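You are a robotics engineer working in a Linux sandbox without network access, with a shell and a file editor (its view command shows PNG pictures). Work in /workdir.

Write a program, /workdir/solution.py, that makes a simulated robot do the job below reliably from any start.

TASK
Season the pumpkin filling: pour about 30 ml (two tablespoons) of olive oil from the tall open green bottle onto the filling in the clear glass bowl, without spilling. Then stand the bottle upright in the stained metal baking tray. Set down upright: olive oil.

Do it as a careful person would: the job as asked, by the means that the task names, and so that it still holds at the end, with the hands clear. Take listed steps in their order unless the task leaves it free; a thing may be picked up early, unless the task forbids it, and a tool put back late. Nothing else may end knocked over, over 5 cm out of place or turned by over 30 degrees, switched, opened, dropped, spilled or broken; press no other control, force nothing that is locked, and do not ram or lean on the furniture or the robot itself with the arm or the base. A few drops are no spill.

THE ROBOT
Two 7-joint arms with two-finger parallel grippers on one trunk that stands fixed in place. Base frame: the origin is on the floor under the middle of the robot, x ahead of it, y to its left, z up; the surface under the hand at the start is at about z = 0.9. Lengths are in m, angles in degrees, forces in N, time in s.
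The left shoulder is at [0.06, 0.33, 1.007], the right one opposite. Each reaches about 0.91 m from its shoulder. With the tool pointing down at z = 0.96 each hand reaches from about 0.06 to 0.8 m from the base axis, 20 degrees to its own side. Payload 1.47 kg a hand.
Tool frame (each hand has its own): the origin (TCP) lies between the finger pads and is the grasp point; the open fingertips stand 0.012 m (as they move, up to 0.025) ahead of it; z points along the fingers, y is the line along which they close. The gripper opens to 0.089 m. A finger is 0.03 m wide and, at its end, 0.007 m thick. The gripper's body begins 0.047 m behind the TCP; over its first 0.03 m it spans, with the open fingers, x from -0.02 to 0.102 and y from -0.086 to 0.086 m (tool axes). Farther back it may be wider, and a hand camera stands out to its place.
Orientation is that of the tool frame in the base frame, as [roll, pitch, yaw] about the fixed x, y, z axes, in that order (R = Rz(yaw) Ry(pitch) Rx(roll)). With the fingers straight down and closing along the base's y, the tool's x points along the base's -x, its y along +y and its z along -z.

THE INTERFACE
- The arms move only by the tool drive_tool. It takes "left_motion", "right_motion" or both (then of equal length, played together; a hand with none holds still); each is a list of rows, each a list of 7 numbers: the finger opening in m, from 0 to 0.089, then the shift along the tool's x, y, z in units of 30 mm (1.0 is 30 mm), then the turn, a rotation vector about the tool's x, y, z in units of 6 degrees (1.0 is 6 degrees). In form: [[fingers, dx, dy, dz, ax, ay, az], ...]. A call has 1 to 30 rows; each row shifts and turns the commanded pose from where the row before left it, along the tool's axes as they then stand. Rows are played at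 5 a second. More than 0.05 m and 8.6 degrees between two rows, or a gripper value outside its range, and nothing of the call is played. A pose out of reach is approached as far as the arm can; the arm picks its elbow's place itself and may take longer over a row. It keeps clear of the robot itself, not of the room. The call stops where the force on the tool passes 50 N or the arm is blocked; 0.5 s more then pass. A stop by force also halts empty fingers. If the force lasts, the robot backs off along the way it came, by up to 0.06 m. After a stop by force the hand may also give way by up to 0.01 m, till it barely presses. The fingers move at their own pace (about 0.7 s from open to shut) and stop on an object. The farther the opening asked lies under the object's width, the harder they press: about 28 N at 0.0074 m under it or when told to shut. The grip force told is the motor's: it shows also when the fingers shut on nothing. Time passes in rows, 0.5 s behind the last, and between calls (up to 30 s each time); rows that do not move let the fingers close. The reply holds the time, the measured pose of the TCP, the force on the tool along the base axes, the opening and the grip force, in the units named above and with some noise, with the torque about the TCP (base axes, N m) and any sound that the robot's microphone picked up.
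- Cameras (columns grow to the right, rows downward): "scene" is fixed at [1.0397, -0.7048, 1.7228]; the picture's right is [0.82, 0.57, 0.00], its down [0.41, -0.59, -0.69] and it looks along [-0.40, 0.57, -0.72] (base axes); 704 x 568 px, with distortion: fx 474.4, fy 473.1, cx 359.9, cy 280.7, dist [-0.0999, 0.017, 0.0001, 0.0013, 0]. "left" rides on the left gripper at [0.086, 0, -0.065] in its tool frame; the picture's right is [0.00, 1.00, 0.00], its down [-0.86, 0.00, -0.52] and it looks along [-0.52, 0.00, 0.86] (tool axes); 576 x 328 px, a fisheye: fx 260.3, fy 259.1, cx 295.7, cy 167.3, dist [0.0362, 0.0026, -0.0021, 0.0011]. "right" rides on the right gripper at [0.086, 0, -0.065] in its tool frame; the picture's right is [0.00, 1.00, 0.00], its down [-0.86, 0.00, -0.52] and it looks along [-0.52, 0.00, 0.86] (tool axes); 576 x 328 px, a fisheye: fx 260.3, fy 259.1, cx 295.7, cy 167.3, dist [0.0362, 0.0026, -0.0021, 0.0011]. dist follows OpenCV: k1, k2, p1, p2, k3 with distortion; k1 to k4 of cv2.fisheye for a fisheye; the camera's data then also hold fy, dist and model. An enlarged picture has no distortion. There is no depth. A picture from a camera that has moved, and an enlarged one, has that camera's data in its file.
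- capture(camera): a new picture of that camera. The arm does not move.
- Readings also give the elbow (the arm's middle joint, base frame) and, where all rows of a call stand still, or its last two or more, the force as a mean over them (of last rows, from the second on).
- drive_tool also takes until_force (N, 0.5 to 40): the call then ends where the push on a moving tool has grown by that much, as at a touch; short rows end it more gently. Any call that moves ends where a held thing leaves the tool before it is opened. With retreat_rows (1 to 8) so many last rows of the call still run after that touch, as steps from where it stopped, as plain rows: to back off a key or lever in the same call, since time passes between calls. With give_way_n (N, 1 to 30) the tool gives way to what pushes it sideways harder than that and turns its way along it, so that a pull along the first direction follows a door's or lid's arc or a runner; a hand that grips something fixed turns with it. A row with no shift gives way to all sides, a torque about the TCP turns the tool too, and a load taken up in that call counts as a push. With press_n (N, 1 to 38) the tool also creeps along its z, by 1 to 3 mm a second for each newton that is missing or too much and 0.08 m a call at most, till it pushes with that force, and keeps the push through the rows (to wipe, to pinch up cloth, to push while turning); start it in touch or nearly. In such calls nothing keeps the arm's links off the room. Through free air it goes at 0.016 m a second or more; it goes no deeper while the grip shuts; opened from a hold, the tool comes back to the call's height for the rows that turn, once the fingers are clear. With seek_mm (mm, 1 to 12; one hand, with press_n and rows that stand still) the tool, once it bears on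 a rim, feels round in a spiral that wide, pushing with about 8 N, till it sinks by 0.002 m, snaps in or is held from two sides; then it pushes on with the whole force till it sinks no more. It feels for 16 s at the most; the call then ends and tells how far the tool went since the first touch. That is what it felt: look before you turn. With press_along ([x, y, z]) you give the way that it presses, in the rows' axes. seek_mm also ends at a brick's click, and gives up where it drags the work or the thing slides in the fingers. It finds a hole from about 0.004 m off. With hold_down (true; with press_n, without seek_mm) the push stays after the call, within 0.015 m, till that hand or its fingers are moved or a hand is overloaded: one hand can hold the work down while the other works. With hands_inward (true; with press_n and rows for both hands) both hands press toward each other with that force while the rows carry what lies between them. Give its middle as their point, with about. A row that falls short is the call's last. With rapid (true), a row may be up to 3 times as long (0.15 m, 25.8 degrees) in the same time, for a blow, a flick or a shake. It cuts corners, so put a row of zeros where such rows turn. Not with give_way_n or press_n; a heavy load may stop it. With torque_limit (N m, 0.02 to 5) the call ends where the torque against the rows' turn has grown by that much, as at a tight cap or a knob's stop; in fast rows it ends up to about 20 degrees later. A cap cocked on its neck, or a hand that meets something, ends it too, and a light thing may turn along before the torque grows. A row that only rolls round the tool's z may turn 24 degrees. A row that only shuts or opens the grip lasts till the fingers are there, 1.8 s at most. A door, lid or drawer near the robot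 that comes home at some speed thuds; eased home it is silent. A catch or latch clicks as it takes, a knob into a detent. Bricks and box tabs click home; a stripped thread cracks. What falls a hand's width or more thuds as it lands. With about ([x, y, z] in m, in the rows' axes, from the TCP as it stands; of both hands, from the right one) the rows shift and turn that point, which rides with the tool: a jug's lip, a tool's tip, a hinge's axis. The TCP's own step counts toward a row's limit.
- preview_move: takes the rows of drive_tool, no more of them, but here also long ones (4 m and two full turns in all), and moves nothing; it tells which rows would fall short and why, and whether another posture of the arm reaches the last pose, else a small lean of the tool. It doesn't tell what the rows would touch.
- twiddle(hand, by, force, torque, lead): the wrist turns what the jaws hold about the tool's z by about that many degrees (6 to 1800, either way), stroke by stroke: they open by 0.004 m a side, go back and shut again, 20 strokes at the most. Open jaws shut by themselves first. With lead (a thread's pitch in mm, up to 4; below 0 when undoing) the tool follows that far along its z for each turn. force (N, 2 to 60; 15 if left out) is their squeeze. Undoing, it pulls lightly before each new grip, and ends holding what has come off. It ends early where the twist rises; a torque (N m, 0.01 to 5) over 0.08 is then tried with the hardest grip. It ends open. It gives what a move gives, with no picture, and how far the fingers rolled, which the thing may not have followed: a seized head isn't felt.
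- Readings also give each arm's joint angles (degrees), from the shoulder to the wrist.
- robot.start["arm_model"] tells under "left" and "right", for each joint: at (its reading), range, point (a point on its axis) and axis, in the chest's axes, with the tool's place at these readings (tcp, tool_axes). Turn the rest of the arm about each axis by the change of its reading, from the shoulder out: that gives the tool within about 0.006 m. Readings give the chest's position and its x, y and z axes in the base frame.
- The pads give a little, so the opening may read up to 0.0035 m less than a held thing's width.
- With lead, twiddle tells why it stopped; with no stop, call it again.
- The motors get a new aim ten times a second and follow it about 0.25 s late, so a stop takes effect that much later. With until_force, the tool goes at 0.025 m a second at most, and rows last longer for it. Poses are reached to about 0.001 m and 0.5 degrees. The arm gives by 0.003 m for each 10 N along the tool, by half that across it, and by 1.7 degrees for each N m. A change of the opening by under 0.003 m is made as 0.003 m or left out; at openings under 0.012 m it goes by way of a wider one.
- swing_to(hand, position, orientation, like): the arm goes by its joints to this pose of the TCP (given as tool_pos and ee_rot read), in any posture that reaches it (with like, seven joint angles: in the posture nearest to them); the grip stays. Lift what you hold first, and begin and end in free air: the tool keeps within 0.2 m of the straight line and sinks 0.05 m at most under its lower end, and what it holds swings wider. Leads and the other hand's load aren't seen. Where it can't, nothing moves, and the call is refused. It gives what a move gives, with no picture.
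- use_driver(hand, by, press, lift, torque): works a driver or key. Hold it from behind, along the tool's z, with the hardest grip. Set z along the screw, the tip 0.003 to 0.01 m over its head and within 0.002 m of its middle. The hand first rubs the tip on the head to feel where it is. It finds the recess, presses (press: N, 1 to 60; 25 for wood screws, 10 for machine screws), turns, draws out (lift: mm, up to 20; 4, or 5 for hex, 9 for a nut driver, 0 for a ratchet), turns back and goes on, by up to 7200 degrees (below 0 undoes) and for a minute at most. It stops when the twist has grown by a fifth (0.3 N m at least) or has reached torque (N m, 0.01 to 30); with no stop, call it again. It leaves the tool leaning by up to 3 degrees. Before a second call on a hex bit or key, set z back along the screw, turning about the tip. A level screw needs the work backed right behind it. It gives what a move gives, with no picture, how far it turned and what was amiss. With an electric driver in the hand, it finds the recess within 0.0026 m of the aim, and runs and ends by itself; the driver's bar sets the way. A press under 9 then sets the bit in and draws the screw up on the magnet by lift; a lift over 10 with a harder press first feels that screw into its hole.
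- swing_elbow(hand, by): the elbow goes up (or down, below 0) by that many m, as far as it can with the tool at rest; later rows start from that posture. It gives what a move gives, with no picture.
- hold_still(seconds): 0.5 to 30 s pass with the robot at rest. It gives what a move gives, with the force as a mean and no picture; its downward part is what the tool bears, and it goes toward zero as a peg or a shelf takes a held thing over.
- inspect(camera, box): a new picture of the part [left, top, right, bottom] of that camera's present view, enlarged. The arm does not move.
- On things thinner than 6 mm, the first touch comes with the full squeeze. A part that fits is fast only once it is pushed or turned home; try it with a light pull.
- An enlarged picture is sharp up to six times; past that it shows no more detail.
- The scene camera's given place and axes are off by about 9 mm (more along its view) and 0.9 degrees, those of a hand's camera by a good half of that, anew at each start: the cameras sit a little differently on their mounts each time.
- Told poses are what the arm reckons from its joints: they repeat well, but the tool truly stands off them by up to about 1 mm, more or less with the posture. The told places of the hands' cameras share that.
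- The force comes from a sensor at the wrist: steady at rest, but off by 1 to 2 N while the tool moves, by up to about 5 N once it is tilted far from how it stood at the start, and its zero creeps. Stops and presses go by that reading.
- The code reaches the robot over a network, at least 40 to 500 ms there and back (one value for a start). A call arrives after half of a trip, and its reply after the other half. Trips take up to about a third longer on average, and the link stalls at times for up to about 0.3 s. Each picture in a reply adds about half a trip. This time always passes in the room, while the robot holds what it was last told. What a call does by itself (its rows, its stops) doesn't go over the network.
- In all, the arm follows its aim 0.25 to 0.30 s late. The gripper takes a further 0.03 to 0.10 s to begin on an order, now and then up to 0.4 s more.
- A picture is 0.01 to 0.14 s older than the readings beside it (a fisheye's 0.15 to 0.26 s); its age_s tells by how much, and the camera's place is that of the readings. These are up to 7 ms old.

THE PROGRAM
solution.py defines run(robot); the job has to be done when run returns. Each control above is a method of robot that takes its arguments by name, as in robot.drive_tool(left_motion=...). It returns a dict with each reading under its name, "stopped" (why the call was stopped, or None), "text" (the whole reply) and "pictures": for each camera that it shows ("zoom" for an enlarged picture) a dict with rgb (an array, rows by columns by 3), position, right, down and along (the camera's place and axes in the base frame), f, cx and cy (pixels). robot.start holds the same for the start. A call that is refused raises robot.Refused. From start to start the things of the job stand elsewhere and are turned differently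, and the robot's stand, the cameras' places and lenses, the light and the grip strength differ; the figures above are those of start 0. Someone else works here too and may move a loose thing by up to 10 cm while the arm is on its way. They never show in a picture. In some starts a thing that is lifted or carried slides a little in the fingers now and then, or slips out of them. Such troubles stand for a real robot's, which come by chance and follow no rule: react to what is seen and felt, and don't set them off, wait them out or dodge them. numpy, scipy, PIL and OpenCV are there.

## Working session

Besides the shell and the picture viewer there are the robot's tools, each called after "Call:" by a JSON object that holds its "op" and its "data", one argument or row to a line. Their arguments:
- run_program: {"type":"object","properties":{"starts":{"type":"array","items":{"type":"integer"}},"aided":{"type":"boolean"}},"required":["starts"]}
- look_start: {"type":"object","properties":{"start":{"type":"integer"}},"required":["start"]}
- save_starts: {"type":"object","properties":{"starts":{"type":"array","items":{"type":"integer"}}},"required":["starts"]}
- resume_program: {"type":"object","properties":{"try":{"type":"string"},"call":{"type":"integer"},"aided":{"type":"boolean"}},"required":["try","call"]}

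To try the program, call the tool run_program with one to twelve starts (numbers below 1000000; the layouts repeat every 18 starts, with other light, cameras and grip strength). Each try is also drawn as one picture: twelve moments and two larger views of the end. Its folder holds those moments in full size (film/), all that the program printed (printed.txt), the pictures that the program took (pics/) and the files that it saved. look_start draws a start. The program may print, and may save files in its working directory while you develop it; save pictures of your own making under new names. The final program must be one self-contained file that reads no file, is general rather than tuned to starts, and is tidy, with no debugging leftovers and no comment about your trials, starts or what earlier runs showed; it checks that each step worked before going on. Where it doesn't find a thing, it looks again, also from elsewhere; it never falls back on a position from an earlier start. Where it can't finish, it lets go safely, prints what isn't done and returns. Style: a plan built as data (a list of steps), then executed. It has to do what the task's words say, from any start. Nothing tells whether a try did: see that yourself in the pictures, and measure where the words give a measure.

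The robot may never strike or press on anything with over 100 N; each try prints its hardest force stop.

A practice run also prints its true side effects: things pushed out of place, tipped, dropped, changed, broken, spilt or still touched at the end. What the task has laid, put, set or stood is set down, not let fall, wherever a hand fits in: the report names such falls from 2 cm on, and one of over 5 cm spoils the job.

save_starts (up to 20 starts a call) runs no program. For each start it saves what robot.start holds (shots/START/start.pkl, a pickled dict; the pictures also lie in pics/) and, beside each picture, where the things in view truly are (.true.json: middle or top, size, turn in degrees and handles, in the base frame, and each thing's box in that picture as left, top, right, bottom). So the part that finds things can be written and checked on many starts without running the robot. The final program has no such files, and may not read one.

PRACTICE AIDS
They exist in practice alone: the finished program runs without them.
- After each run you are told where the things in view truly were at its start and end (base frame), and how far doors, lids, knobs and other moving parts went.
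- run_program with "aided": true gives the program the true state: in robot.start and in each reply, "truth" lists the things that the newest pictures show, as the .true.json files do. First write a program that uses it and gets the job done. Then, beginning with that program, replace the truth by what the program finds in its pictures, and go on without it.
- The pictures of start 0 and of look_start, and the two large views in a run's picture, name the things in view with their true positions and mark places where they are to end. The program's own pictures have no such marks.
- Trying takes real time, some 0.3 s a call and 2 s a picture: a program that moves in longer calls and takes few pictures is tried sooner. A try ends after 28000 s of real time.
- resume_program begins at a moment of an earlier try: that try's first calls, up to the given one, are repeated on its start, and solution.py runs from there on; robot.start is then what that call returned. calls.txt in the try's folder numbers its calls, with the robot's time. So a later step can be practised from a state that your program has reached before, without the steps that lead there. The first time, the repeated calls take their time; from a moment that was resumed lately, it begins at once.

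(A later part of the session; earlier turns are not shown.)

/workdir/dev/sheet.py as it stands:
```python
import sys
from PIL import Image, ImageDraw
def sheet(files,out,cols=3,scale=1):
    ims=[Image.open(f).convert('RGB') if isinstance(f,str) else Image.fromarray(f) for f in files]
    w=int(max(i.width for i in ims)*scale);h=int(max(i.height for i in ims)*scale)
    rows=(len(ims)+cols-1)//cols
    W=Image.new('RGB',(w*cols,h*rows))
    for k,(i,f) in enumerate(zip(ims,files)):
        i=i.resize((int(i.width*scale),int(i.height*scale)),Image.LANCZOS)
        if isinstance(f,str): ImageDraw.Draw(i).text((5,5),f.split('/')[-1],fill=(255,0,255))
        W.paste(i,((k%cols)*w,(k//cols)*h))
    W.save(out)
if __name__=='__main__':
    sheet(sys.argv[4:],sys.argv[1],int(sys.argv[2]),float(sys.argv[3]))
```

```bash
cd /workdir/dev; wc -l p*.py; cat p0_head.py p1_plan.py
```

```text
  114 p0_head.py
  282 p1_plan.py
  125 p2_view.py
  190 p3_see.py
   92 p4_gauge.py
  458 p5_job.py
    5 pick.py
   20 prof.py
   28 prof2.py
 1314 total
"""Pour about 30 ml of olive oil onto the filling, then stand the bottle in the baking tray."""
import itertools
import warnings
from dataclasses import dataclass, replace

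import cv2
import numpy as np
from scipy.ndimage import gaussian_filter1d
from scipy.optimize import minimize
from scipy.spatial.transform import Rotation

# The things (m). Heights on the bottle count from its bottom.
TABLE_Z = 0.9
BOTTLE_HEIGHT, BOTTLE_HALF, BOTTLE_CORNER, NECK_RADIUS = 0.288, 0.0305, 0.0143, 0.0135
SHOULDER_HEIGHTS = np.linspace(0.19, 0.23, 9)
SHOULDER_WIDTHS = np.array([1.0, 0.99, 0.92, 0.785, 0.625, 0.445, 0.265, 0.08, 0.0])
BOWL_RADIUS, BOWL_TOP, FILLING_Z = 0.112, 1.001, 0.945
TRAY_HALF, TRAY_TOP, TRAY_FLOOR = (0.226, 0.161), 0.925, 0.902
CLUTTER_TOP = 0.93

# How the bottle is handled (m, degrees, N).
GRIP_HEIGHT = 0.125
STANDOFF = 0.10
HOVER_PITCH = 25.0
GRASP_TIERS = ((STANDOFF, (0,), 0.3), (0.075, (0,), 0.2), (0.075, (7, -7), 0.1), (0.075, (14, -14), 0.0))
CARRY_GAP = 0.045
OPEN, SHUT = 0.089, 0.0
LIFT_SLIDE, CARRY_SLIDE = 0.012, 0.03
BOTTLE_MOVED, BOWL_MOVED = 0.025, 0.035
LEAST_WEIGHT = 3.5
MOST_SETBACKS = 10

# The pour.
POUR_ML, POUR_SLACK = 30.0, 3.0
FIRST_SHARE = 0.8
ML_PER_M = 2850.0
FLOW_ML, FLOW_POWER = 0.9, 2.45
DWELL_ROWS = 8
MOST_PULSES = 6

# The robot.
WATCH_HEIGHT = 1.29
WATCH_POSTS = (((0.25, 0.42, 1.38), (0.48, -0.05, 0.95)), ((0.45, 0.48, 1.36), (0.42, -0.05, 0.95)))
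ROW_SHIFT, ROW_TURN, ROWS_A_CALL = 0.03, np.radians(6), 30
HANDS = ("right", "left")
CAMERAS = ("scene",) + HANDS
CAMERA_PLACE = np.array([0.086, 0.0, -0.065])
CAMERA_AXES = Rotation.from_matrix([[0, 1, 0], [-0.856, 0, -0.517], [-0.517, 0, 0.856]]).as_matrix()
UP = np.array([0.0, 0.0, 1.0])


class Trouble(Exception):
    """A step did not work out."""


# ---------------------------------------------------------------- geometry

def unit(v):
    return np.asarray(v, float) / np.linalg.norm(v)


def heading(azimuth):
    return np.array([np.cos(np.radians(azimuth)), np.sin(np.radians(azimuth)), 0.0])


def wrap(angle, period=360.0):
    return (angle + period / 2) % period - period / 2


def at(xy, z):
    return np.array([xy[0], xy[1], z])


def turn(vector):
    return cv2.Rodrigues(np.asarray(vector, float))[0]


def turn_between(first, second):
    """Rotation vector (base axes) that takes one orientation to another."""
    return Rotation.from_matrix(second @ first.T).as_rotvec()


def level_hand(azimuth, roll=0.0):
    """Tool axes with the fingers level along an azimuth, the camera on top, then rolled."""
    z = heading(azimuth)
    return np.column_stack([UP, np.cross(z, UP), z]) @ turn([0, 0, np.radians(roll)])


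def azimuth_of(axes):
    return np.degrees(np.arctan2(axes[1, 2], axes[0, 2]))


def alike(first, second, distance, angle):
    """Whether two poses lie within a distance and an angle of each other."""
    turned = np.degrees(np.linalg.norm(turn_between(first[1], second[1])))
    return np.linalg.norm(first[0] - second[0]) < distance and turned < angle


def well_inside(tray, place, margin):
    """Whether a place lies at least a margin inside the tray's outer edge."""
    offset = at(place[:2] - tray[0], 0)
    return all(abs(offset @ heading(tray[1] + 90 * i)) < TRAY_HALF[i] - margin for i in (0, 1))


def line(start, goal, step=0.03, angle=8.0):
    """Evenly spaced poses from one pose (left out) to another."""
    shift, spin = goal[0] - start[0], turn_between(start[1], goal[1])
    count = int(np.ceil(max(np.linalg.norm(shift) / step, np.degrees(np.linalg.norm(spin)) / angle, 1e-6)))
    return [(start[0] + shift * t, turn(spin * t) @ start[1]) for t in np.arange(1, count + 1) / count]


def through(start, goals, **spacing):
    return [pose for a, b in zip([start] + goals, goals) for pose in line(a, b, **spacing)]


# ---------------------------------------------------------------- the arms' model

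HAND_BALLS = np.array([
    [0, 0, -0.25, 0.05], [0, 0, -0.19, 0.045], [0, 0, -0.14, 0.045], [0, 0, -0.09, 0.045],
    [-0.045, 0, -0.085, 0.027], [0.05, 0, -0.10, 0.015], [0.086, 0, -0.068, 0.02],
    [0, 0.06, -0.055, 0.026], [0, -0.06, -0.055, 0.026], [0, 0.045, -0.005, 0.017], [0, -0.045, -0.005, 0.017]])
FINGER_BALLS = 5
MAST_XY, MAST_RADIUS = np.array([-0.08, 0.0]), 0.06


class ArmModel:
    """Kinematics of one arm, and balls that cover its links."""

    def __init__(self, start, hand):
        model = start["arm_model"][hand]
        chest, origin = np.array(start["chest axes"], float).T, np.array(start["chest position"], float)
        self.rest, self.range = np.radians(model["at"]), np.radians(model["range"])
        self.points = np.array(model["point"]) @ chest.T + origin
        self.axes = np.array([unit(chest @ axis) for axis in model["axis"]])
        self.cross = np.array([np.cross(np.eye(3), axis) for axis in self.axes])
        self.tcp = chest @ model["tcp"] + origin
        self.tool = Rotation.from_matrix(chest @ np.array(model["tool_axes"]).T).as_matrix()
        self.shoulder = self.points[0]

    def forward(self, joints):
        """TCP, tool axes, and a point on and the direction of each joint's axis."""
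        change = (joints - self.rest)[:, None, None]
        turns = np.eye(3) + np.sin(change) * self.cross + (1 - np.cos(change)) * (self.cross @ self.cross)
        rot, shift, points, axes = np.eye(3), np.zeros(3), np.empty((7, 3)), np.empty((7, 3))
        for i in range(7):
            points[i], axes[i] = rot @ self.points[i] + shift, rot @ self.axes[i]
            rot = rot @ turns[i]
            shift = points[i] - rot @ self.points[i]
        return rot @ self.tcp + shift, rot @ self.tool, points, axes

    def solve(self, pose, joints, rounds=8):
        """The joints that reach a pose by the least change, as the arm's own control does; or None."""
        for _ in range(rounds):
            tcp, tool, points, axes = self.forward(joints)
            error = np.concatenate([pose[0] - tcp, 0.3 * cv2.Rodrigues(pose[1] @ tool.T)[0][:, 0]])
            if error @ error < 1e-6:
                return joints
            jacobian = np.vstack([np.cross(axes, tcp - points).T, 0.3 * axes.T])
            step = jacobian.T @ np.linalg.solve(jacobian @ jacobian.T + 1e-4 * np.eye(6), error)
            joints = np.clip(joints + step * min(1.0, 0.4 / np.abs(step).max()), *self.range.T)
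        return None

    def postures(self, pose, joints):
        """Distinct ways to reach a pose, with the elbow and the wrist in various places."""
        found = []
        aim = pose[0] - 0.25 * pose[1][:, 2] - self.shoulder
        pan = np.arctan2(aim[1], aim[0]) * np.sign(self.axes[0, 2])
        for swivel, side in itertools.product((0.0, 0.6, -0.6, 1.1, -1.1), (1, -1)):
            seed = np.array([pan - swivel, 0.3 * abs(swivel), swivel, 2.0, 1.7 * side, 1.2, -2.3 * side])
            for guess in ([joints] if not found and swivel == 0 and side == 1 else []) + [seed]:
                q = self.solve(pose, guess, rounds=25)
                if q is not None and all(np.abs(q - other).max() > 0.25 for other in found):
                    found.append(q)
        return found

    def balls(self, joints):
        """Centres and radii: three for the upper arm, three for the elbow, then forearm and hand."""
        tcp, tool, points, axes = self.forward(joints)
        shoulder, top, elbow, wrist = points[1:5]
        fore = axes[4] * np.sign(axes[4] @ (wrist - elbow))
        bend = wrist - 0.3425 * fore
        links = [(shoulder + 0.04 * axes[1], 0.085), (0.6 * shoulder + 0.4 * top + 0.03 * axes[1], 0.08),
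                 (0.25 * shoulder + 0.75 * top, 0.06),
                 (elbow, 0.06), (elbow - 0.07 * axes[3], 0.055), (bend - 0.04 * axes[3] + 0.03 * fore, 0.06),
                 (bend + 0.12 * fore, 0.05), (bend + 0.19 * fore + 0.01 * axes[5], 0.05),
                 (wrist - 0.08 * fore + 0.055 * axes[5], 0.045), (wrist + 0.055 * axes[5], 0.045), (wrist, 0.05)]
        centres = np.vstack([[centre for centre, _ in links], tcp + HAND_BALLS[:, :3] @ tool.T])
        return centres, np.concatenate([[radius for _, radius in links], HAND_BALLS[:, 3]])


def post_gap(centres, radii, xy, radius, top):
    """Distance of balls from an upright cylinder."""
    aside = np.linalg.norm(centres[:, :2] - xy, axis=1) - radius
    above = centres[:, 2] - top
    return np.hypot(np.maximum(aside, 0), np.maximum(above, 0)) + np.minimum(np.maximum(aside, above), 0) - radii


@dataclass(frozen=True)
class Room:
    """What an arm has to keep clear of."""
    other: tuple
    bowl: np.ndarray = None
    bottle: np.ndarray = None
    leeway: float = 0.0
    grasping: bool = False
    held_at: float = None

    def gap(self, model, joints):
        centres, radii = model.balls(joints)
        own_base = post_gap(centres[8:], radii[8:], model.shoulder[:2], 0.07, model.shoulder[2])
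        own_upper = np.linalg.norm(centres[8:, None] - centres[:3], axis=2) - radii[8:, None] - radii[:3]
        other = np.linalg.norm(centres[:, None] - self.other[0], axis=2) - radii[:, None] - self.other[1]
        floor = np.where(np.abs(centres[:, 1]) + radii > 0.68, TABLE_Z + 0.2, CLUTTER_TOP)
        gaps = [own_base.min(), own_upper.min(), other.min() - 0.02, (centres[:, 2] - radii - floor)[3:].min(),
                post_gap(centres, radii, MAST_XY, MAST_RADIUS, 2.0).min()]
        if self.bottle is not None:
            count = len(radii) - (FINGER_BALLS + 3 if self.grasping else 0)
            gaps.append(post_gap(centres, radii, self.bottle, 0.04, TABLE_Z + 0.22)[:count].min())
            gaps.append(post_gap(centres, radii, self.bottle, 0.017 + self.leeway, TABLE_Z + BOTTLE_HEIGHT)[:count].min())
        if self.bowl is not None:
            gaps.append(post_gap(centres, radii, self.bowl, BOWL_RADIUS, BOWL_TOP).min())
        if self.bowl is not None and self.held_at is not None:
            tcp, tool = model.forward(joints)[:2]
            along = np.array([0.03, 0.07, 0.11, 0.15, 0.19, 0.27]) - self.held_at
            held = tcp + along[:, None] * tool[:, 0]
            gaps.append(post_gap(held, np.array([0.036] * 5 + [0.018]), self.bowl, BOWL_RADIUS, BOWL_TOP).min())
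        return min(gaps)


def slack(model, room, joints):
    """How comfortable a posture is: 1 is ample room, 0 is touching something or at a joint's end."""
    to_limit = np.minimum(joints - model.range[:, 0], model.range[:, 1] - joints).min()
    stretch = joints[3] - np.radians(28)
    return min(1.0, room.gap(model, joints) / 0.025, (to_limit - 0.03) / 0.2, stretch / 0.3)


def rehearse(model, room, joints, poses, need=0.0):
    """Follow poses on the model. Gives the least slack and the last joints; gives up at or below need."""
    least = 1.0
    for pose in poses:
        reached = model.solve(pose, joints)
        if reached is None or np.abs(reached - joints).max() > 0.6:
            return -1.0, joints
        joints = reached
        least = min(least, slack(model, room, joints))
        if least <= need:
            break
    return least, joints


# ---------------------------------------------------------------- the motions of the job

def watch_pose(eye, target):
    """The hand's pose that puts its camera at eye, upright and looking at target."""
    along = unit(np.subtract(target, eye))
    right = unit(np.cross(along, UP))
    axes = np.column_stack([right, np.cross(along, right), along]) @ CAMERA_AXES
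    return np.array(eye) - axes @ CAMERA_PLACE, axes


def grasp_poses(bottle, azimuth, standoff):
    """Above the bottle and looking down at it, just behind it, and round it."""
    axes = level_hand(azimuth)
    grasp = at(bottle, TABLE_Z + GRIP_HEIGHT)
    return [(grasp - (standoff + 0.02) * axes[:, 2] + 0.22 * UP, axes @ turn([0, -np.radians(HOVER_PITCH), 0])),
            (grasp - standoff * axes[:, 2], axes), (grasp, axes)]


def pour_pose(bowl, azimuth, way, tilt, held_at):
    """The hand's pose that tilts the bottle (way: +1 or -1 about the fingers) with its lip over the bowl."""
    axes = level_hand(azimuth, way * tilt)
    toward = way * level_hand(azimuth)[:, 1]
    back = np.interp(tilt, [0, 45, 70], [0.205, 0.205, 0.172])
    height = np.interp(tilt, [0, 15, 45, 70, 85], [CARRY_GAP, 0.05, 0.045, 0.03, 0.035])
    pivot = at(bowl, TABLE_Z + GRIP_HEIGHT + height) - back * toward
    return pivot + (held_at - GRIP_HEIGHT) * axes[:, 0], axes


def carry_routes(start, goal, bowl, model):
    """Level ways between two poses: straight, or bowed away from the bowl or from the shoulder."""
    middle = (start[0] + goal[0]) / 2
    axes = turn(turn_between(start[1], goal[1]) / 2) @ start[1]
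    away = [unit(at(middle[:2] - centre, 0)) for centre in (bowl, model.shoulder[:2])]
    return [[goal]] + [[(middle + shift, axes), goal] for shift in (0.07 * away[0], 0.1 * away[1], 0.14 * away[0])]


def best_route(model, room, joints, start, goal, need=0.0):
    best = (-1.0, joints, None)
    for route in carry_routes(start, goal, room.bowl, model):
        least, end = rehearse(model, room, joints, through(start, route, step=0.04, angle=12), max(need, best[0]))
        if least > max(need, best[0]):
            best = (least, end, route)
        if least > 0.8 or (best[2] is None and least < 0 and model.solve(goal, end, rounds=20) is None):
            break
    return best


def plan_set_down(model, room, joints, tray, need=0.0, enough=0.85):
    """The best way to carry the bottle to the tray, lower it and draw back: (slack, route) or None."""
    start, best = model.forward(joints)[:2], None
    centre, yaw = tray
    inward = heading(yaw) * np.sign(heading(yaw) @ at(model.shoulder[:2] - centre, 0))
    spots = [(0.0, centre)] + [(shift, centre + shift * inward[:2]) for shift in (0.05, 0.1)]
    swings = sorted(range(-120, 121, 20), key=abs)
    for (shift, spot), swing in itertools.product(spots, swings):
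        axes = level_hand(azimuth_of(start[1]) + swing)
        down = at(spot, TRAY_FLOOR + room.held_at)
        above = (down + CARRY_GAP * UP, axes)
        floor = (best[0] if best else need) + 3 * shift
        if floor >= 1 or np.linalg.norm(down - 0.25 * axes[:, 2] - model.shoulder) > 0.72:
            continue
        least, q, route = best_route(model, room, joints, start, above, floor)
        if route is None:
            continue
        clear = (down - STANDOFF * axes[:, 2] + 0.02 * UP, axes)
        last, _ = rehearse(model, replace(room, held_at=None), q, through(above, [(down, axes), clear], step=0.05))
        if min(least, last) > floor:
            best = (min(least, last) - 3 * shift, route)
            if best[0] >= enough:
                break
    return best


def plan_pour(model, room, joints, tray, need=0.0, enough=0.8):
    """The best place to pour from that also leads on to the tray: (slack, route, azimuth, way) or None."""
    start, best = model.forward(joints)[:2], None
    for swing, way in itertools.product(sorted(range(-160, 161, 20), key=abs), (1, -1)):
        azimuth = azimuth_of(start[1]) + swing
        station = pour_pose(room.bowl, azimuth, way, 0, room.held_at)
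        floor = best[0] if best else need
        wrist = station[0] - 0.25 * station[1][:, 2]
        if station[0][0] > room.bowl[0] + 0.05 or np.linalg.norm(wrist - model.shoulder) > 0.68:
            continue
        least, q, route = best_route(model, room, joints, start, station, floor)
        if route is None:
            continue
        tilts = [pour_pose(room.bowl, azimuth, way, tilt, room.held_at) for tilt in (15, 30, 45, 60, 75, 92)]
        least = min(least, rehearse(model, room, q, tilts, floor)[0])
        onward = plan_set_down(model, room, q, tray, floor, min(least, enough)) if least > floor else None
        if onward:
            best = (min(least, onward[0]), route, azimuth, way)
            if best[0] >= enough:
                break
    return best


def rehearse_swing(model, room, start, goal):
    """The least slack on the straight way between two sets of joint angles."""
    return min(slack(model, room, start + (goal - start) * t) for t in np.linspace(0.05, 1, 20))


def rehearse_entry(model, room, joints, near, grasp):
    """Follow the hand from behind the bottle round it and up with it."""
    lifted = (grasp[0] + CARRY_GAP * UP, grasp[1])
    return rehearse(model, replace(room, grasping=True), joints, through(near, [grasp, lifted], step=0.05))


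@dataclass(frozen=True)
class Grasp:
    """From which side the bottle is taken, and the joints with which the hand hovers before it."""
    hand: str
    azimuth: float
    skew: float
    standoff: float
    hover: np.ndarray


def grasp_options(hand, model, room, joints, yaw, skew, standoff):
    """Each face and posture in which an arm can take the bottle: (slack, grasp, joints with the bottle lifted)."""
    for azimuth in wrap(yaw + skew + np.arange(4) * 90.0):
        hover, near, grasp = grasp_poses(room.bottle, azimuth, standoff)
        for q in model.postures(near, joints):
            rise, above = rehearse(model, room, q, [near] + line(near, hover, step=0.05))
            enter, lifted = rehearse_entry(model, room, q, near, grasp) if rise > 0 else (rise, q)
            if enter > 0:
                swing = rehearse_swing(model, replace(room, leeway=0.04), joints, above)
                yield min(rise, enter, swing), Grasp(hand, azimuth, skew, standoff, above), lifted


def plan_grasp(models, joints, bottle, yaw, bowl, tray, liking):
    """The grasp, by either arm, that leaves the most room for the whole job; or None."""
    rooms = {hand: Room(models[other].balls(joints[other]), bowl, bottle) for hand, other in zip(HANDS, HANDS[::-1])}
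    best, best_worth = None, 0.0
    for standoff, skews, enough in GRASP_TIERS:
        options = [option for hand in HANDS for skew in skews
                   for option in grasp_options(hand, models[hand], rooms[hand], joints[hand], yaw, skew, standoff)]
        for least, grasp, lifted in sorted(options, key=lambda option: -min(option[0], 0.8) * liking(option[1])):
            need = best_worth / liking(grasp)
            if min(least, 0.8) > need:
                room = replace(rooms[grasp.hand], bottle=None, held_at=GRIP_HEIGHT)
                pour = plan_pour(models[grasp.hand], room, lifted, tray, need, min(least, 0.8))
                if pour:
                    best, best_worth = grasp, min(least, pour[0], 0.8) * liking(grasp)
        if best_worth > enough:
            break
    return best
```

```bash
cd /workdir/dev; cat p2_view.py p3_see.py
```

```text
# ---------------------------------------------------------------- pictures

class View:
    """A picture, with its camera's geometry."""

    def __init__(self, picture):
        self.rgb = np.asarray(picture["rgb"], np.float32)
        self.eye = np.array(picture["position"], float)
        self.axes = np.array([picture[name] for name in ("right", "down", "along")], float)
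        self.focal = np.array([picture["f"], picture.get("fy", picture["f"])], float)
        self.centre = np.array([picture["cx"], picture["cy"]], float)
        self.fisheye = picture.get("model") == "fisheye"
        self.distortion = picture.get("dist", [0.0] * 5)
        self.size = np.array(self.rgb.shape[1::-1])

    def project(self, points):
        """Pixels (column, row) of points; those behind the camera land far outside the picture."""
        x, y, z = np.moveaxis((np.asarray(points, float) - self.eye) @ self.axes.T, -1, 0)
        if self.fisheye:
            radius = np.maximum(np.hypot(x, y), 1e-9)
            angle = np.arctan2(radius, z)
            scale = angle * np.polyval([*self.distortion[::-1], 1.0], angle ** 2) / radius
            flat, valid = np.stack([x * scale, y * scale], -1), angle < 1.05
        else:
            k1, k2, p1, p2, k3 = self.distortion
            x, y = x / np.maximum(z, 1e-6), y / np.maximum(z, 1e-6)
            square = x * x + y * y
            scale = np.polyval([k3, k2, k1, 1.0], square)
            flat = np.stack([x * scale + 2 * p1 * x * y + p2 * (square + 2 * x * x),
                             y * scale + 2 * p2 * x * y + p1 * (square + 2 * y * y)], -1)
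            valid = square < 2.0
        return np.where(valid[..., None], flat * self.focal + self.centre, -1000.0)

    def sample(self, image, points):
        """An image of this view's size, read at points; zero outside the picture."""
        return read(image, self.project(points))

    def slopes(self, blur):
        """How the logarithm of the brightness changes along the columns and the rows, per width of blur."""
        smooth = cv2.GaussianBlur(np.log(self.rgb.sum(2) + 30), (0, 0), blur)
        return np.dstack(np.gradient(smooth)[::-1]) * np.float32(blur)

    def edges(self, slopes, outline):
        """At each point of an outline that runs clockwise in the picture: how much brighter it is outside."""
        pixels = self.project(outline)
        along, slope = np.gradient(pixels, axis=-2), read(slopes, pixels)
        return (slope[..., 0] * along[..., 1] - slope[..., 1] * along[..., 0]) / (np.linalg.norm(along, axis=-1) + 1e-9)


def read(image, pixels):
    grid = pixels.astype(np.float32).reshape(-1, pixels.shape[-2], 2)
    values = np.concatenate([cv2.remap(image, part, None, cv2.INTER_LINEAR)
                             for part in np.array_split(grid, len(grid) // 30000 + 1)])
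    return values.reshape(pixels.shape[:-1] + image.shape[2:])


def evidence(edges, against):
    """How surely edges are there (0 to 1); those that are darker outside count for the share against."""
    strength = np.tanh(edges / 0.1)
    return np.maximum(strength, -against * strength)


def grid(centre, reach, step):
    """Rows of evenly spaced values about a centre."""
    ticks = [middle + gap * np.arange(-round(far / gap), round(far / gap) + 1)
             for middle, far, gap in np.broadcast(centre, reach, step)]
    return np.stack(np.meshgrid(*ticks, indexing="ij"), -1).reshape(-1, len(ticks))


def in_batches(score, rows):
    return np.concatenate([score(part) for part in np.array_split(rows, len(rows) // 1000 + 1)])


def search(score, centre, reach, step):
    """The best of a grid of candidates about a centre, and its score. score takes many candidates at once."""
    candidates = grid(centre, reach, step)
    scores = in_batches(score, candidates)
    return candidates[scores.argmax()], scores.max()


def rounded_square(half, corner, spacing):
    """Points round a level square with rounded corners, clockwise from above and from the middle of its +x side."""
    arc = [half - corner + corner * heading(angle) for angle in np.linspace(0, 90, 30)]
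    quarter = np.array([[half, 0, 0], *arc, [0, half, 0]]) * [1, -1, 0]
    way = np.concatenate([[0], np.cumsum(np.linalg.norm(np.diff(quarter, axis=0), axis=1))])
    count = round(way[-1] / spacing)
    points = np.column_stack([np.interp((np.arange(count) + 0.5) * way[-1] / count, way, axis) for axis in quarter.T])
    return np.vstack([points @ turn(UP * np.pi / 2 * quarters) for quarters in range(4)])


def polyline(corners, spacing):
    """Points along straight lines between corners."""
    corners = np.array(corners, float)
    return np.vstack([np.linspace(a, b, int(np.linalg.norm(b - a) / spacing) + 2)[1:-1] for a, b in zip(corners, corners[1:])])


FINGER_EDGE = polyline([[0.015, -0.0537, -0.018], [0.015, -0.052, 0.011], [0.015, -0.0445, 0.011],
                        [-0.0145, -0.0445, 0.011], [-0.0145, -0.0445, -0.02]], 0.0015)
FINGER_EDGES = np.stack([FINGER_EDGE, FINGER_EDGE[::-1] * [1, -1, 1]])


class Mount:
    """How far a hand's camera sits from its told place (tool axes), judged by where it sees the open fingers.

    The brightest value that each pixel has ever had shows the dark fingers on a light ground.
    """

    def __init__(self, picture):
        self.brightest, self.offset = np.asarray(picture["rgb"]), np.zeros(3)

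    def learn(self, picture, pose):
        self.brightest = np.maximum(self.brightest, picture["rgb"])
        view, offset = View({**picture, "rgb": self.brightest}), np.zeros(3)
        for blur, reach, step in ((3.0, 0.02, 0.002), (1.5, 0.003, 0.0006), (1.0, 0.0006, 0.0002)):
            slopes = view.slopes(blur)

            def score(offsets):
                outlines = pose[0] + (FINGER_EDGES - offsets[:, None, None]) @ pose[1].T
                return np.clip(view.edges(slopes, outlines), -0.05, 0.15).mean((1, 2))

            offset, sharpness = search(score, offset, reach, step)
        if sharpness > 0.09:
            self.offset = offset


# ---------------------------------------------------------------- finding things

GRID = 0.005
PLACES = np.stack(np.meshgrid(np.arange(0.1, 1.1, GRID), np.arange(-0.7, 0.55, GRID), indexing="ij"), -1)
YAWS = np.arange(0.0, 90.0, 3.0)
FOOT = rounded_square(BOTTLE_HALF - 0.0015, BOTTLE_CORNER - 0.0015, 0.008) + 0.003 * UP


@dataclass(frozen=True)
class Bottle:
    """Where the bottle stands, the way one of its clear faces looks, and how well each of YAWS has fitted."""
    xy: np.ndarray
    yaw: float = 0.0
    fits: np.ndarray = 0.0


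def section(heights):
    """The bottle's sections are squares with rounded corners: half the length of their flats, and the corners' radius."""
    share = np.interp(heights, SHOULDER_HEIGHTS, SHOULDER_WIDTHS)
    return np.array([share * (BOTTLE_HALF - BOTTLE_CORNER), NECK_RADIUS + share * (BOTTLE_CORNER - NECK_RADIUS)])


def bottle_sides(eyes, upward):
    """The bottle's left and right edge at some heights, as seen from eyes; all in the bottle's own frame."""
    heights, side = np.stack([upward, upward[::-1]]), np.array([[-1.0], [1.0]])
    (flat, corner), taper = section(heights), (section(heights + 0.001) - section(heights - 0.001)) / 0.002
    x, y, z = eyes.T[:, :, None, None]
    normal = np.arctan2(y, x) + side * 1.2
    for _ in range(2):
        sign_x, sign_y = np.sign(np.cos(normal)), np.sign(np.sin(normal))
        to_x, to_y = x - sign_x * flat, y - sign_y * flat
        graze = corner + (z - heights) * (taper[1] + taper[0] * (sign_x * np.cos(normal) + sign_y * np.sin(normal)))
        normal = np.arctan2(to_y, to_x) + side * np.arccos(np.clip(graze / np.hypot(to_x, to_y), -1, 1))
    return np.stack([sign_x * flat + corner * np.cos(normal), sign_y * flat + corner * np.sin(normal),
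                     np.broadcast_to(heights, normal.shape)], -1)


def bottle_scorer(view, near, blur):
    """A function that tells how well a view shows the outline of bottles at rows of (x, y, yaw)."""
    slopes = view.slopes(max(0.9, blur * view.focal[0] / np.linalg.norm(at(near, TABLE_Z + 0.1) - view.eye)))
    upward = np.arange(0.01, 0.28, max(0.006, 4 * blur))

    def score(rows):
        axes = Rotation.from_euler("z", rows[:, 2], degrees=True).as_matrix().transpose(0, 2, 1)
        bottoms = np.column_stack([rows[:, :2], np.full(len(rows), TABLE_Z)])
        eyes = np.einsum("nij,nj->ni", axes, view.eye - bottoms)
        sides = evidence(view.edges(slopes, bottoms[:, None, None] + bottle_sides(eyes, upward) @ axes[:, None]), 0.4)
        foot = evidence(view.edges(slopes, bottoms[:, None] + FOOT @ axes), 0.0)
        facing = eyes[:, :2] @ FOOT[:, :2].T > 0.2 * BOTTLE_HALF * np.linalg.norm(eyes[:, :2], axis=1, keepdims=True)
        return 0.7 * sides.mean((1, 2)) + 0.3 * (foot * facing).sum(1) / np.maximum(facing.sum(1), 1)

    return score


def bottle_chart(view, places):
    """How well a view shows a bottle at each of some places, whichever way it is turned."""
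    xy = places.reshape(-1, 2)
    yaws = np.degrees(np.arctan2(*(view.eye[:2] - xy).T[::-1])) + 15
    score = bottle_scorer(view, xy.mean(0), 0.003)
    return in_batches(score, np.column_stack([xy, yaws])).reshape(places.shape[:2])


def agreed_place(views, charts):
    """The index of the place that the views' charts agree on, allowing for the cameras' errors, and its score."""
    total = 0.0
    for view, chart in zip(views, charts):
        allowance = 5 if view.fisheye else 9
        total = total + 0.8 * cv2.dilate(chart, np.ones((allowance, allowance))) + 0.2 * chart
    return np.unravel_index(total.argmax(), total.shape), total.max() / len(views)


def spot_bottle(views):
    """Roughly where on the table the bottle stands, or None."""
    places = PLACES[:160, 30:220]
    index, score = agreed_place(views, [bottle_chart(view, places) for view in views])
    DEBUG.append(score)
    return Bottle(places[index]) if score > 0.4 else None


def fit_bottle(views, known, reach):
    """The bottle as near views show it, within reach of where it was known to be; or None."""
    fitted = []
    for view in views:
        offsets = grid(np.zeros(2), reach, 0.004)
        chart = bottle_chart(view, known.xy + offsets[None])[0] + 0.05 * (np.linalg.norm(offsets, axis=1) < 0.02)
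        rough = known.xy + offsets[chart.argmax()]
        rough, _ = search(bottle_scorer(view, rough, 0.0015), [*rough, 0.0], (0.01, 0.01, 40), (0.002, 0.002, 10))
        score = bottle_scorer(view, rough[:2], 0.0007)
        fitted.append([search(score, [*rough[:2], yaw], (0.004, 0.004, 0), 0.001) for yaw in YAWS])
    scores = np.array([[score for _, score in row] for row in fitted])
    fits = known.fits + scores.sum(0)
    best = gaussian_filter1d(fits, 1.0, mode="wrap").argmax()
    DEBUG.append(scores[:, best])
    sure = [row[best][0][:2] for row in fitted if row[best][1] > 0.4]
    return Bottle(np.mean(sure, axis=0), known.yaw + wrap(YAWS[best] - known.yaw, 90), fits) if sure else None


def face_clear_side(views, bottle):
    """The bottle with its yaw on a clear face: print shows as changes of brightness from line to line."""
    patch = grid(np.array([0.09, 0.0]), (0.05, 0.014), 0.001).reshape(101, -1, 2)
    printed = 0.0
    for view, quarter in itertools.product(views, range(4)):
        normal = heading(bottle.yaw + 90 * quarter)
        face = at(bottle.xy, TABLE_Z) + BOTTLE_HALF * normal + patch @ [UP, np.cross(UP, normal)]
        facing = normal @ unit(at(view.eye - face.mean((0, 1)), 0))
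        brightness = cv2.GaussianBlur(np.log(view.sample(view.rgb, face).sum(2) + 30), (0, 0), 1.0)
        lines = np.percentile(np.abs(brightness[3:] - brightness[:-3]), 80)
        if facing > 0.3: DEBUG.append((quarter, round(facing, 2), round(float(lines), 2)))
        printed += max(facing - 0.3, 0) * np.tanh(np.log(lines / 0.1 + 1e-6)) * (-1) ** quarter
    return replace(bottle, yaw=bottle.yaw + 90 * (printed > 0))


def top_view(view, height):
    """The logarithm of the colours over PLACES at a height, less their usual value; zero where the picture ends."""
    colours = view.sample(view.rgb, np.dstack([PLACES, np.full(PLACES.shape[:2], height)]))
    shown = cv2.erode(np.uint8(colours.sum(2) > 6), np.ones((3, 3))) > 0
    logs = np.log(colours + 8)
    return (logs - np.median(logs[shown], axis=0)) * shown[..., None] if shown.any() else 0 * logs


def filling_chart(view):
    """How much each of PLACES looks like the middle of a heap of rough, yellow filling."""
    red, green, blue = np.moveaxis(top_view(view, FILLING_Z), 2, 0)
    yellow = np.clip((green - blue) / 0.5, 0, 1) * np.clip(1 + (red - green) / 0.1, 0, 1) * np.clip(2 - (red - green) / 0.25, 0, 1)
    rough = np.clip(cv2.GaussianBlur(np.abs(green - cv2.GaussianBlur(green, (0, 0), 1.5)), (0, 0), 1.5) / 0.06, 0, 1)
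    disc = np.float32(np.linalg.norm(grid([0, 0], 0.07, GRID), axis=1).reshape(29, 29) < 0.07)
    return cv2.filter2D(np.float32(yellow * rough), -1, disc / disc.sum(), borderType=cv2.BORDER_CONSTANT)


def fit_rim(view, guess):
    """The middle of the glass bowl's rim, a thin line in the picture, near a guess; and how much it stands out."""
    slopes, places = view.slopes(0.6), grid(guess, 0.05, 0.002)
    ring = BOWL_RADIUS * np.array([heading(angle) for angle in range(0, 360, 4)]) + BOWL_TOP * UP

    def score(rows):
        pixels = view.project(np.pad(rows, ((0, 0), (0, 1)))[:, None] + ring)
        along = np.gradient(pixels, axis=1)
        along /= np.linalg.norm(along, axis=2, keepdims=True) + 1e-9
        across = along[..., ::-1] * [1, -1]
        outer, inner = read(slopes, pixels + 0.8 * across), read(slopes, pixels - 0.8 * across)
        ridge = np.abs(((outer - inner) * across).sum(2)) - np.abs((outer * along).sum(2)) - np.abs((inner * along).sum(2))
        shown = ((pixels > 0) & (pixels < view.size)).all(2)
        return np.tanh(np.maximum(ridge, 0) / 0.04).sum(1) / np.maximum(shown.sum(1), 30)

    scores = in_batches(score, places)
    middle = places[scores.argmax()]
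    return middle, scores.max() - scores[np.linalg.norm(places - middle, axis=1) > 0.02].max()


def find_bowl(views, known=None):
    """The middle of the bowl, found by its filling and then by its rim; or None."""
    index, heap = agreed_place(views, [filling_chart(view) for view in views])
    best = (0.0, PLACES[index] if heap > 0.45 else None)
    for guess in [PLACES[index]] + ([] if known is None else [known]):
        rims = [(*fit_rim(view, guess), np.linalg.norm(at(guess, BOWL_TOP) - view.eye)) for view in views]
        weights = np.array([(clearness > 0.1) * clearness / distance ** 3 for _, clearness, distance in rims])
        if weights.sum() > best[0]:
            best = (weights.sum(), np.average([rim[0] for rim in rims], axis=0, weights=weights))
    return best[1]


def tray_templates(yaw):
    """Weights for the brightness (a dark rim) and the blueness (a grey floor) of the tray seen from above."""
    offsets = grid([0, 0], 62 * GRID, GRID) @ turn(UP * np.radians(yaw))[:2, :2]
    inside = (np.array(TRAY_HALF) - np.abs(offsets)).min(1).reshape(125, 125)
    table, rim, floor = (np.float32((inside > low) & (inside < low + 0.02)) for low in (-0.03, 0.0, 0.04))
    table, rim, floor = table / table.sum(), rim / rim.sum(), floor / floor.sum()
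    return 0.35 * (table + floor) - 0.7 * rim, 0.3 * (floor - table)


def find_tray(views):
    """The tray's middle and the way its long side runs, or None."""
    layers = []
    for view in views:
        red, green, blue = np.moveaxis(top_view(view, TRAY_TOP), 2, 0)
        lighter = green - cv2.GaussianBlur(green, (0, 0), 5)
        layers.append(np.float32([np.clip(lighter / 0.6, -0.5, 0.5), np.clip((blue - red) / 0.3, 0, 1)]))
    best = (0.22, None)
    for yaw in range(0, 180, 4):
        templates = tray_templates(yaw)
        charts = [sum(cv2.filter2D(layer, -1, template, borderType=cv2.BORDER_CONSTANT)
                      for layer, template in zip(pair, templates)) for pair in layers]
        index, score = agreed_place(views, charts)
        if score > best[0]:
            best = (score, (PLACES[index], yaw))
    DEBUG.append(best[0])
    return best[1]
DEBUG=[]
```

```bash
cd /workdir/dev; cat p4_gauge.py; cat aid1.py; cat base.py
```

```text
# ---------------------------------------------------------------- the bottle in the hand

LEVELS = np.arange(0.08, 0.2, 0.00025)
OIL_RIM = rounded_square(0.0265, 0.012, 0.0013)
OIL_RIM = np.roll(OIL_RIM, len(OIL_RIM) // 4, axis=0)[:len(OIL_RIM) // 2]


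def held_axes(pose):
    """The axes of a bottle that the hand holds, as rows: ahead, left and up."""
    return np.array([pose[1][:, 2], -pose[1][:, 1], pose[1][:, 0]])


def fit_shoulder(view, axes, expected, doubt):
    """Where the camera is in the held bottle's frame, and how well the bottle's outline shows there (0 to 1)."""
    eye, doubt = expected, np.array(doubt)
    for blur, reach, step in ((1.4, 2.5 * doubt, (0.0005, 0.0005, 0.001)), (1.0, 0.0008, (0.0002, 0.0002, 0.0001))):
        slopes = view.slopes(blur)

        def score(eyes):
            outlines = view.eye + (bottle_sides(eyes, np.arange(0.16, 0.26, 0.0015)) - eyes[:, None, None]) @ axes
            rows = view.project(outlines)[..., 1]
            weights = (rows > 2) * (rows < 0.8 * view.size[1]) * np.minimum(np.abs(np.gradient(rows, axis=2)), 8)
            shown = (evidence(view.edges(slopes, outlines), 0.7) * weights).sum((1, 2)) / (weights.sum((1, 2)) + 1)
            return shown - 0.01 * (((eyes - expected) / doubt) ** 2).sum(1)

        eye, clearness = search(score, eye, reach, step)
    return eye, clearness


def level_scores(view, axes, eye):
    """How well the far half of the oil's edge shows at each of LEVELS, looking in through the bottle's wall."""
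    entry = eye[2] + (LEVELS - eye[2]) * (eye[0] + BOTTLE_HALF) / (eye[0] - OIL_RIM[:, 0].max())
    seeming = LEVELS + SHOULDER_LENS * np.maximum(entry - SHOULDER_HEIGHTS[0], 0)
    outlines = OIL_RIM + seeming[:, None, None] * UP - eye
    weights = np.where(OIL_RIM[:, 0] > OIL_RIM[:, 0].max() - 0.0002, 0.5, 1.0)
    slopes = view.slopes(0.9)
    return np.max([evidence(view.edges(slopes, view.eye + (outlines + [0, aside, 0]) @ axes), 0.5) @ weights
                   for aside in np.linspace(-0.0012, 0.0012, 7)], axis=0) / weights.sum()


class Gauge:
    """Reads from the hand's own camera at what height the bottle is held, and where the oil may stand in it."""

    def __init__(self, view, pose):
        """view and pose are those with the bottle gripped, but still standing."""
        axes, self.first_held_at = held_axes(pose), pose[0][2] - TABLE_Z
        expected = axes @ (view.eye - at(pose[0], TABLE_Z))
        self.first_eye, _ = fit_shoulder(view, axes, expected, (0.003, 0.0015, 0.0015))

    def read(self, view, pose):
        """(the height at which the bottle is held, the scores of LEVELS), or None if no bottle shows."""
        axes = held_axes(pose)
        eye, clearness = fit_shoulder(view, axes, self.first_eye + 0.015 * UP, (0.0007, 0.0007, 0.02))
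        DEBUG.append((eye, clearness))
        if clearness < 0.5:
            return None
        return self.first_held_at + eye[2] - self.first_eye[2], level_scores(view, axes, eye)


class Oil:
    """The oil's level: what the last pour leads one to expect, and what the pictures since then show."""

    def __init__(self):
        self.first = None
        self.onset_error = 0.0
        self.likely = np.zeros(len(LEVELS))
        self.sightings = []

    def level(self):
        """The level, as the newest picture has it, and by how much it scores better than any other."""
        scores = np.mean(self.sightings, axis=0) + self.likely
        apart = np.abs(LEVELS - LEVELS[scores.argmax()])
        near = apart < 0.0013
        return LEVELS[near][self.sightings[-1][near].argmax()], scores.max() - scores[apart > 0.0025].max()

    def onset(self, level):
        """The tilt at which oil of a level begins to run over the lip."""
        return 95.0 - 76.0 * level + self.onset_error

    def tilt_for(self, level, amount):
        """The tilt at which one go pours an amount; the lip acts as a weir."""
        return self.onset(level) + (max(amount, 0.0) / FLOW_ML) ** (1 / FLOW_POWER)

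    def expect(self, level, amount):
        """Forget the pictures so far, as an amount is about to leave."""
        drop = amount / ML_PER_M
        surprise = (LEVELS - level + drop) / (0.001 + 0.2 * drop)
        self.likely = -np.minimum(0.04 * surprise ** 2, 0.25) - (LEVELS > level + 0.002)
        self.sightings = []
SHOULDER_LENS=0.2


# ================= aided data collection
import pickle
LOG=[]; TRUTH={}; MODE={}
_call=Hardware.call
def _logged(self,control,**a):
    r=_call(self,control,**a)
    import inspect as I
    tag=[f.function for f in I.stack(0) if f.function in {s.action.__name__ for s in PLAN}|{'release','withdraw','tip_bottle','extra'}]
    for t in r.get('truth',[]):
        old=TRUTH.get(t['name']); TRUTH[t['name']]=t
        k='centre' if 'centre' in t else 'top'
        if old and np.linalg.norm(np.subtract(t[k],old[k])[:2])>0.008 and not (t['name'].startswith('olive') and JOB[0].hand_is=='holding'):
            print('MOVED',t['name'],old[k],t[k],old['yaw'],t['yaw'],tag,self.now['time'])
    LOG.append((control,tag,a,r,{k:v for k,v in self.now.items() if k not in('pictures','text')},dict(TRUTH),JOB[0].grasp and JOB[0].hand))
    return r
Hardware.call=_logged
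JOB=[]
_init=Job.__init__
def _jinit(self,robot):
    _init(self,robot); JOB.append(self)
    for t in robot.start['truth']: TRUTH[t['name']]=t
Job.__init__=_jinit
@dataclass(frozen=True)
class Bottle:
    xy: np.ndarray
    yaw: float
def find_bottle(views,near=None):
    t=TRUTH['olive oil bottle']
    return Bottle(np.array(t['centre'][:2]),t['yaw']) if t['tilt']<5 else None
def find_bowl(views): return np.array(TRUTH['glass mixing bowl']['centre'][:2])
def find_tray(views): return np.array(TRUTH['baking tray']['top'][:2]),TRUTH['baking tray']['yaw']
def liking(b):
    def like(g):
        label=abs(wrap(g.azimuth-b.yaw,180))>45
        return (1.0 if label==MODE['label'] else 0.4)*(1.0 if g.hand==MODE['hand'] else 0.8)
    return like
@dataclass
class Reading:
    held_at: float
    level: float
class Gauge:
    def __init__(s,view,pose): pass
    def read(s,v,pose):
        p,R=pose; t=TRUTH['olive oil bottle']
        held=0.144-(R.T@(np.array(t['centre'])-p))[0]
        h=np.arange(0.2,0.115,-0.0005); y=np.arange(-0.0135,0.0136,0.001)[:27]
        im=v.sample(v.rgb,p+(h[:,None,None]-held)*R[:,0]+y[None,:,None]*R[:,1]+0.028*R[:,2])
        g=np.log(im.sum(2)+10).reshape(len(h),3,9).mean(2)
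        sc=np.array([(g[i-6:i-1].mean(0)-np.percentile(g[i+1:],85,axis=0)).min() for i in range(6,len(h)-6)])
        ok=np.flatnonzero(sc>min(0.2,0.8*sc.max()))
        return Reading(held,h[6+(ok[0] if len(ok) else sc.argmax())]+0.003)
def onset_tilt(L): return np.interp(L,[0.11,0.15,0.18,0.19,0.2],[89.1,85.8,83.2,82,80.5])
def extra(job):
    a=job.arms; p=a.pose(job.hand)[0]+0.025*UP
    for c in ('scene',job.idle):
        v=[View(l[3]['pictures'][c]) for l in LOG if l[0]=='capture' and l[2]['camera']==c][-1]
        a.zoom(c,v,p,0.085)
def pour2(job):
    b=check_hold(job,CARRY_SLIDE); extra(job); t0=onset_tilt(b.level)
    print('level',round(b.level,4),'held',round(b.held_at,4),job.hand,'rel az',round(wrap(job.grasp.azimuth-job.bottle.yaw)),job.station)
    for e in (0.8,2.0,3.2):
        r=tip_bottle(job,t0+e); a=check_hold(job,1)
        print('tilt',round(r,2),'level',round(a.level,4),'held',round(a.held_at,4))
    extra(job)
PLAN[6]=Step(PLAN[6].name,pour2,release,line_up)
_run=run
def run(robot):
    k=int(abs(robot.start['pictures']['scene']['f'])*10)
    MODE.update(label=k%2==1,hand='left' if k%6<2 else 'right'); print(MODE)
    try: _run(robot)
    finally: pickle.dump(LOG,open('log.pkl','wb'))
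import pickle,json,time,sys,glob,os
for _f in sorted(glob.glob('/workdir/dev/p[0-4]_*.py')): exec(compile(open(_f).read(),_f,'exec'))
from sheet import sheet
def euler(e): return Rotation.from_euler('xyz',e,degrees=True).as_matrix()
def tr(r,name):
    t=[t for t in r.get('truth',[]) if t['name']==name]
    return t[0] if t else None
def u8(a): return np.clip(a,0,255).astype(np.uint8)
def load(run): return pickle.load(open(run+'/log.pkl','rb'))
def pose_of(now,h): return np.array(now[h+'_tool_pos']),euler(now[h+'_ee_rot'])
def runs(pat='006'): return sorted(glob.glob(f'/workdir/runs/{pat}_start*'),key=lambda r:(r.split('/')[-1][:3],int(r.split('start')[-1])))
def short(run): return run.split('/')[-1].replace('_start','/')
def pic(l): return list(l[3]['pictures'].values())[0]
def label(im,t):
    im=np.ascontiguousarray(u8(im)); cv2.putText(im,t,(3,14),cv2.FONT_HERSHEY_SIMPLEX,0.5,(255,0,255),1,cv2.LINE_AA); return im
from PIL import Image
def mounts(run):
    f=run+'/mounts.pkl'
    if not os.path.exists(f):
        L=load(run); res={}
        for h in HANDS:
            m=Mount({'rgb':np.array(Image.open(f'{run}/pics/000_{h}.png').convert('RGB'))})
            ls=[l for l in L if l[0]=='capture' and l[2]['camera']==h and l[4][h+'_finger_gap']>0.087][:4]
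            for l in ls[:-1]: m.brightest=np.maximum(m.brightest,pic(l)['rgb'])
            if ls: m.learn(pic(ls[-1]),pose_of(ls[-1][4],h))
            res[h]=m.offset
        pickle.dump(res,open(f.replace('/runs/','/dev/cache_').replace('/mounts','_mounts'),'wb')); return res
def mounts_c(run):
    f='/workdir/dev/cache_'+run.split('/')[-1]+'_mounts.pkl'
    return pickle.load(open(f,'rb')) if os.path.exists(f) else mounts(run)
_M={}
def models():
    if not _M:
        d=pickle.load(open('/workdir/shots/0/start.pkl','rb')); _M.update({h:ArmModel(d,h) for h in HANDS})
    return _M
def view_of(run,l):
    c=l[2]['camera']; M=models()
    v=View(pic(l))
    if c!='scene': v.eye=v.eye+pose_of(l[4],c)[1]@mounts_c(run)[c]
    return v
```

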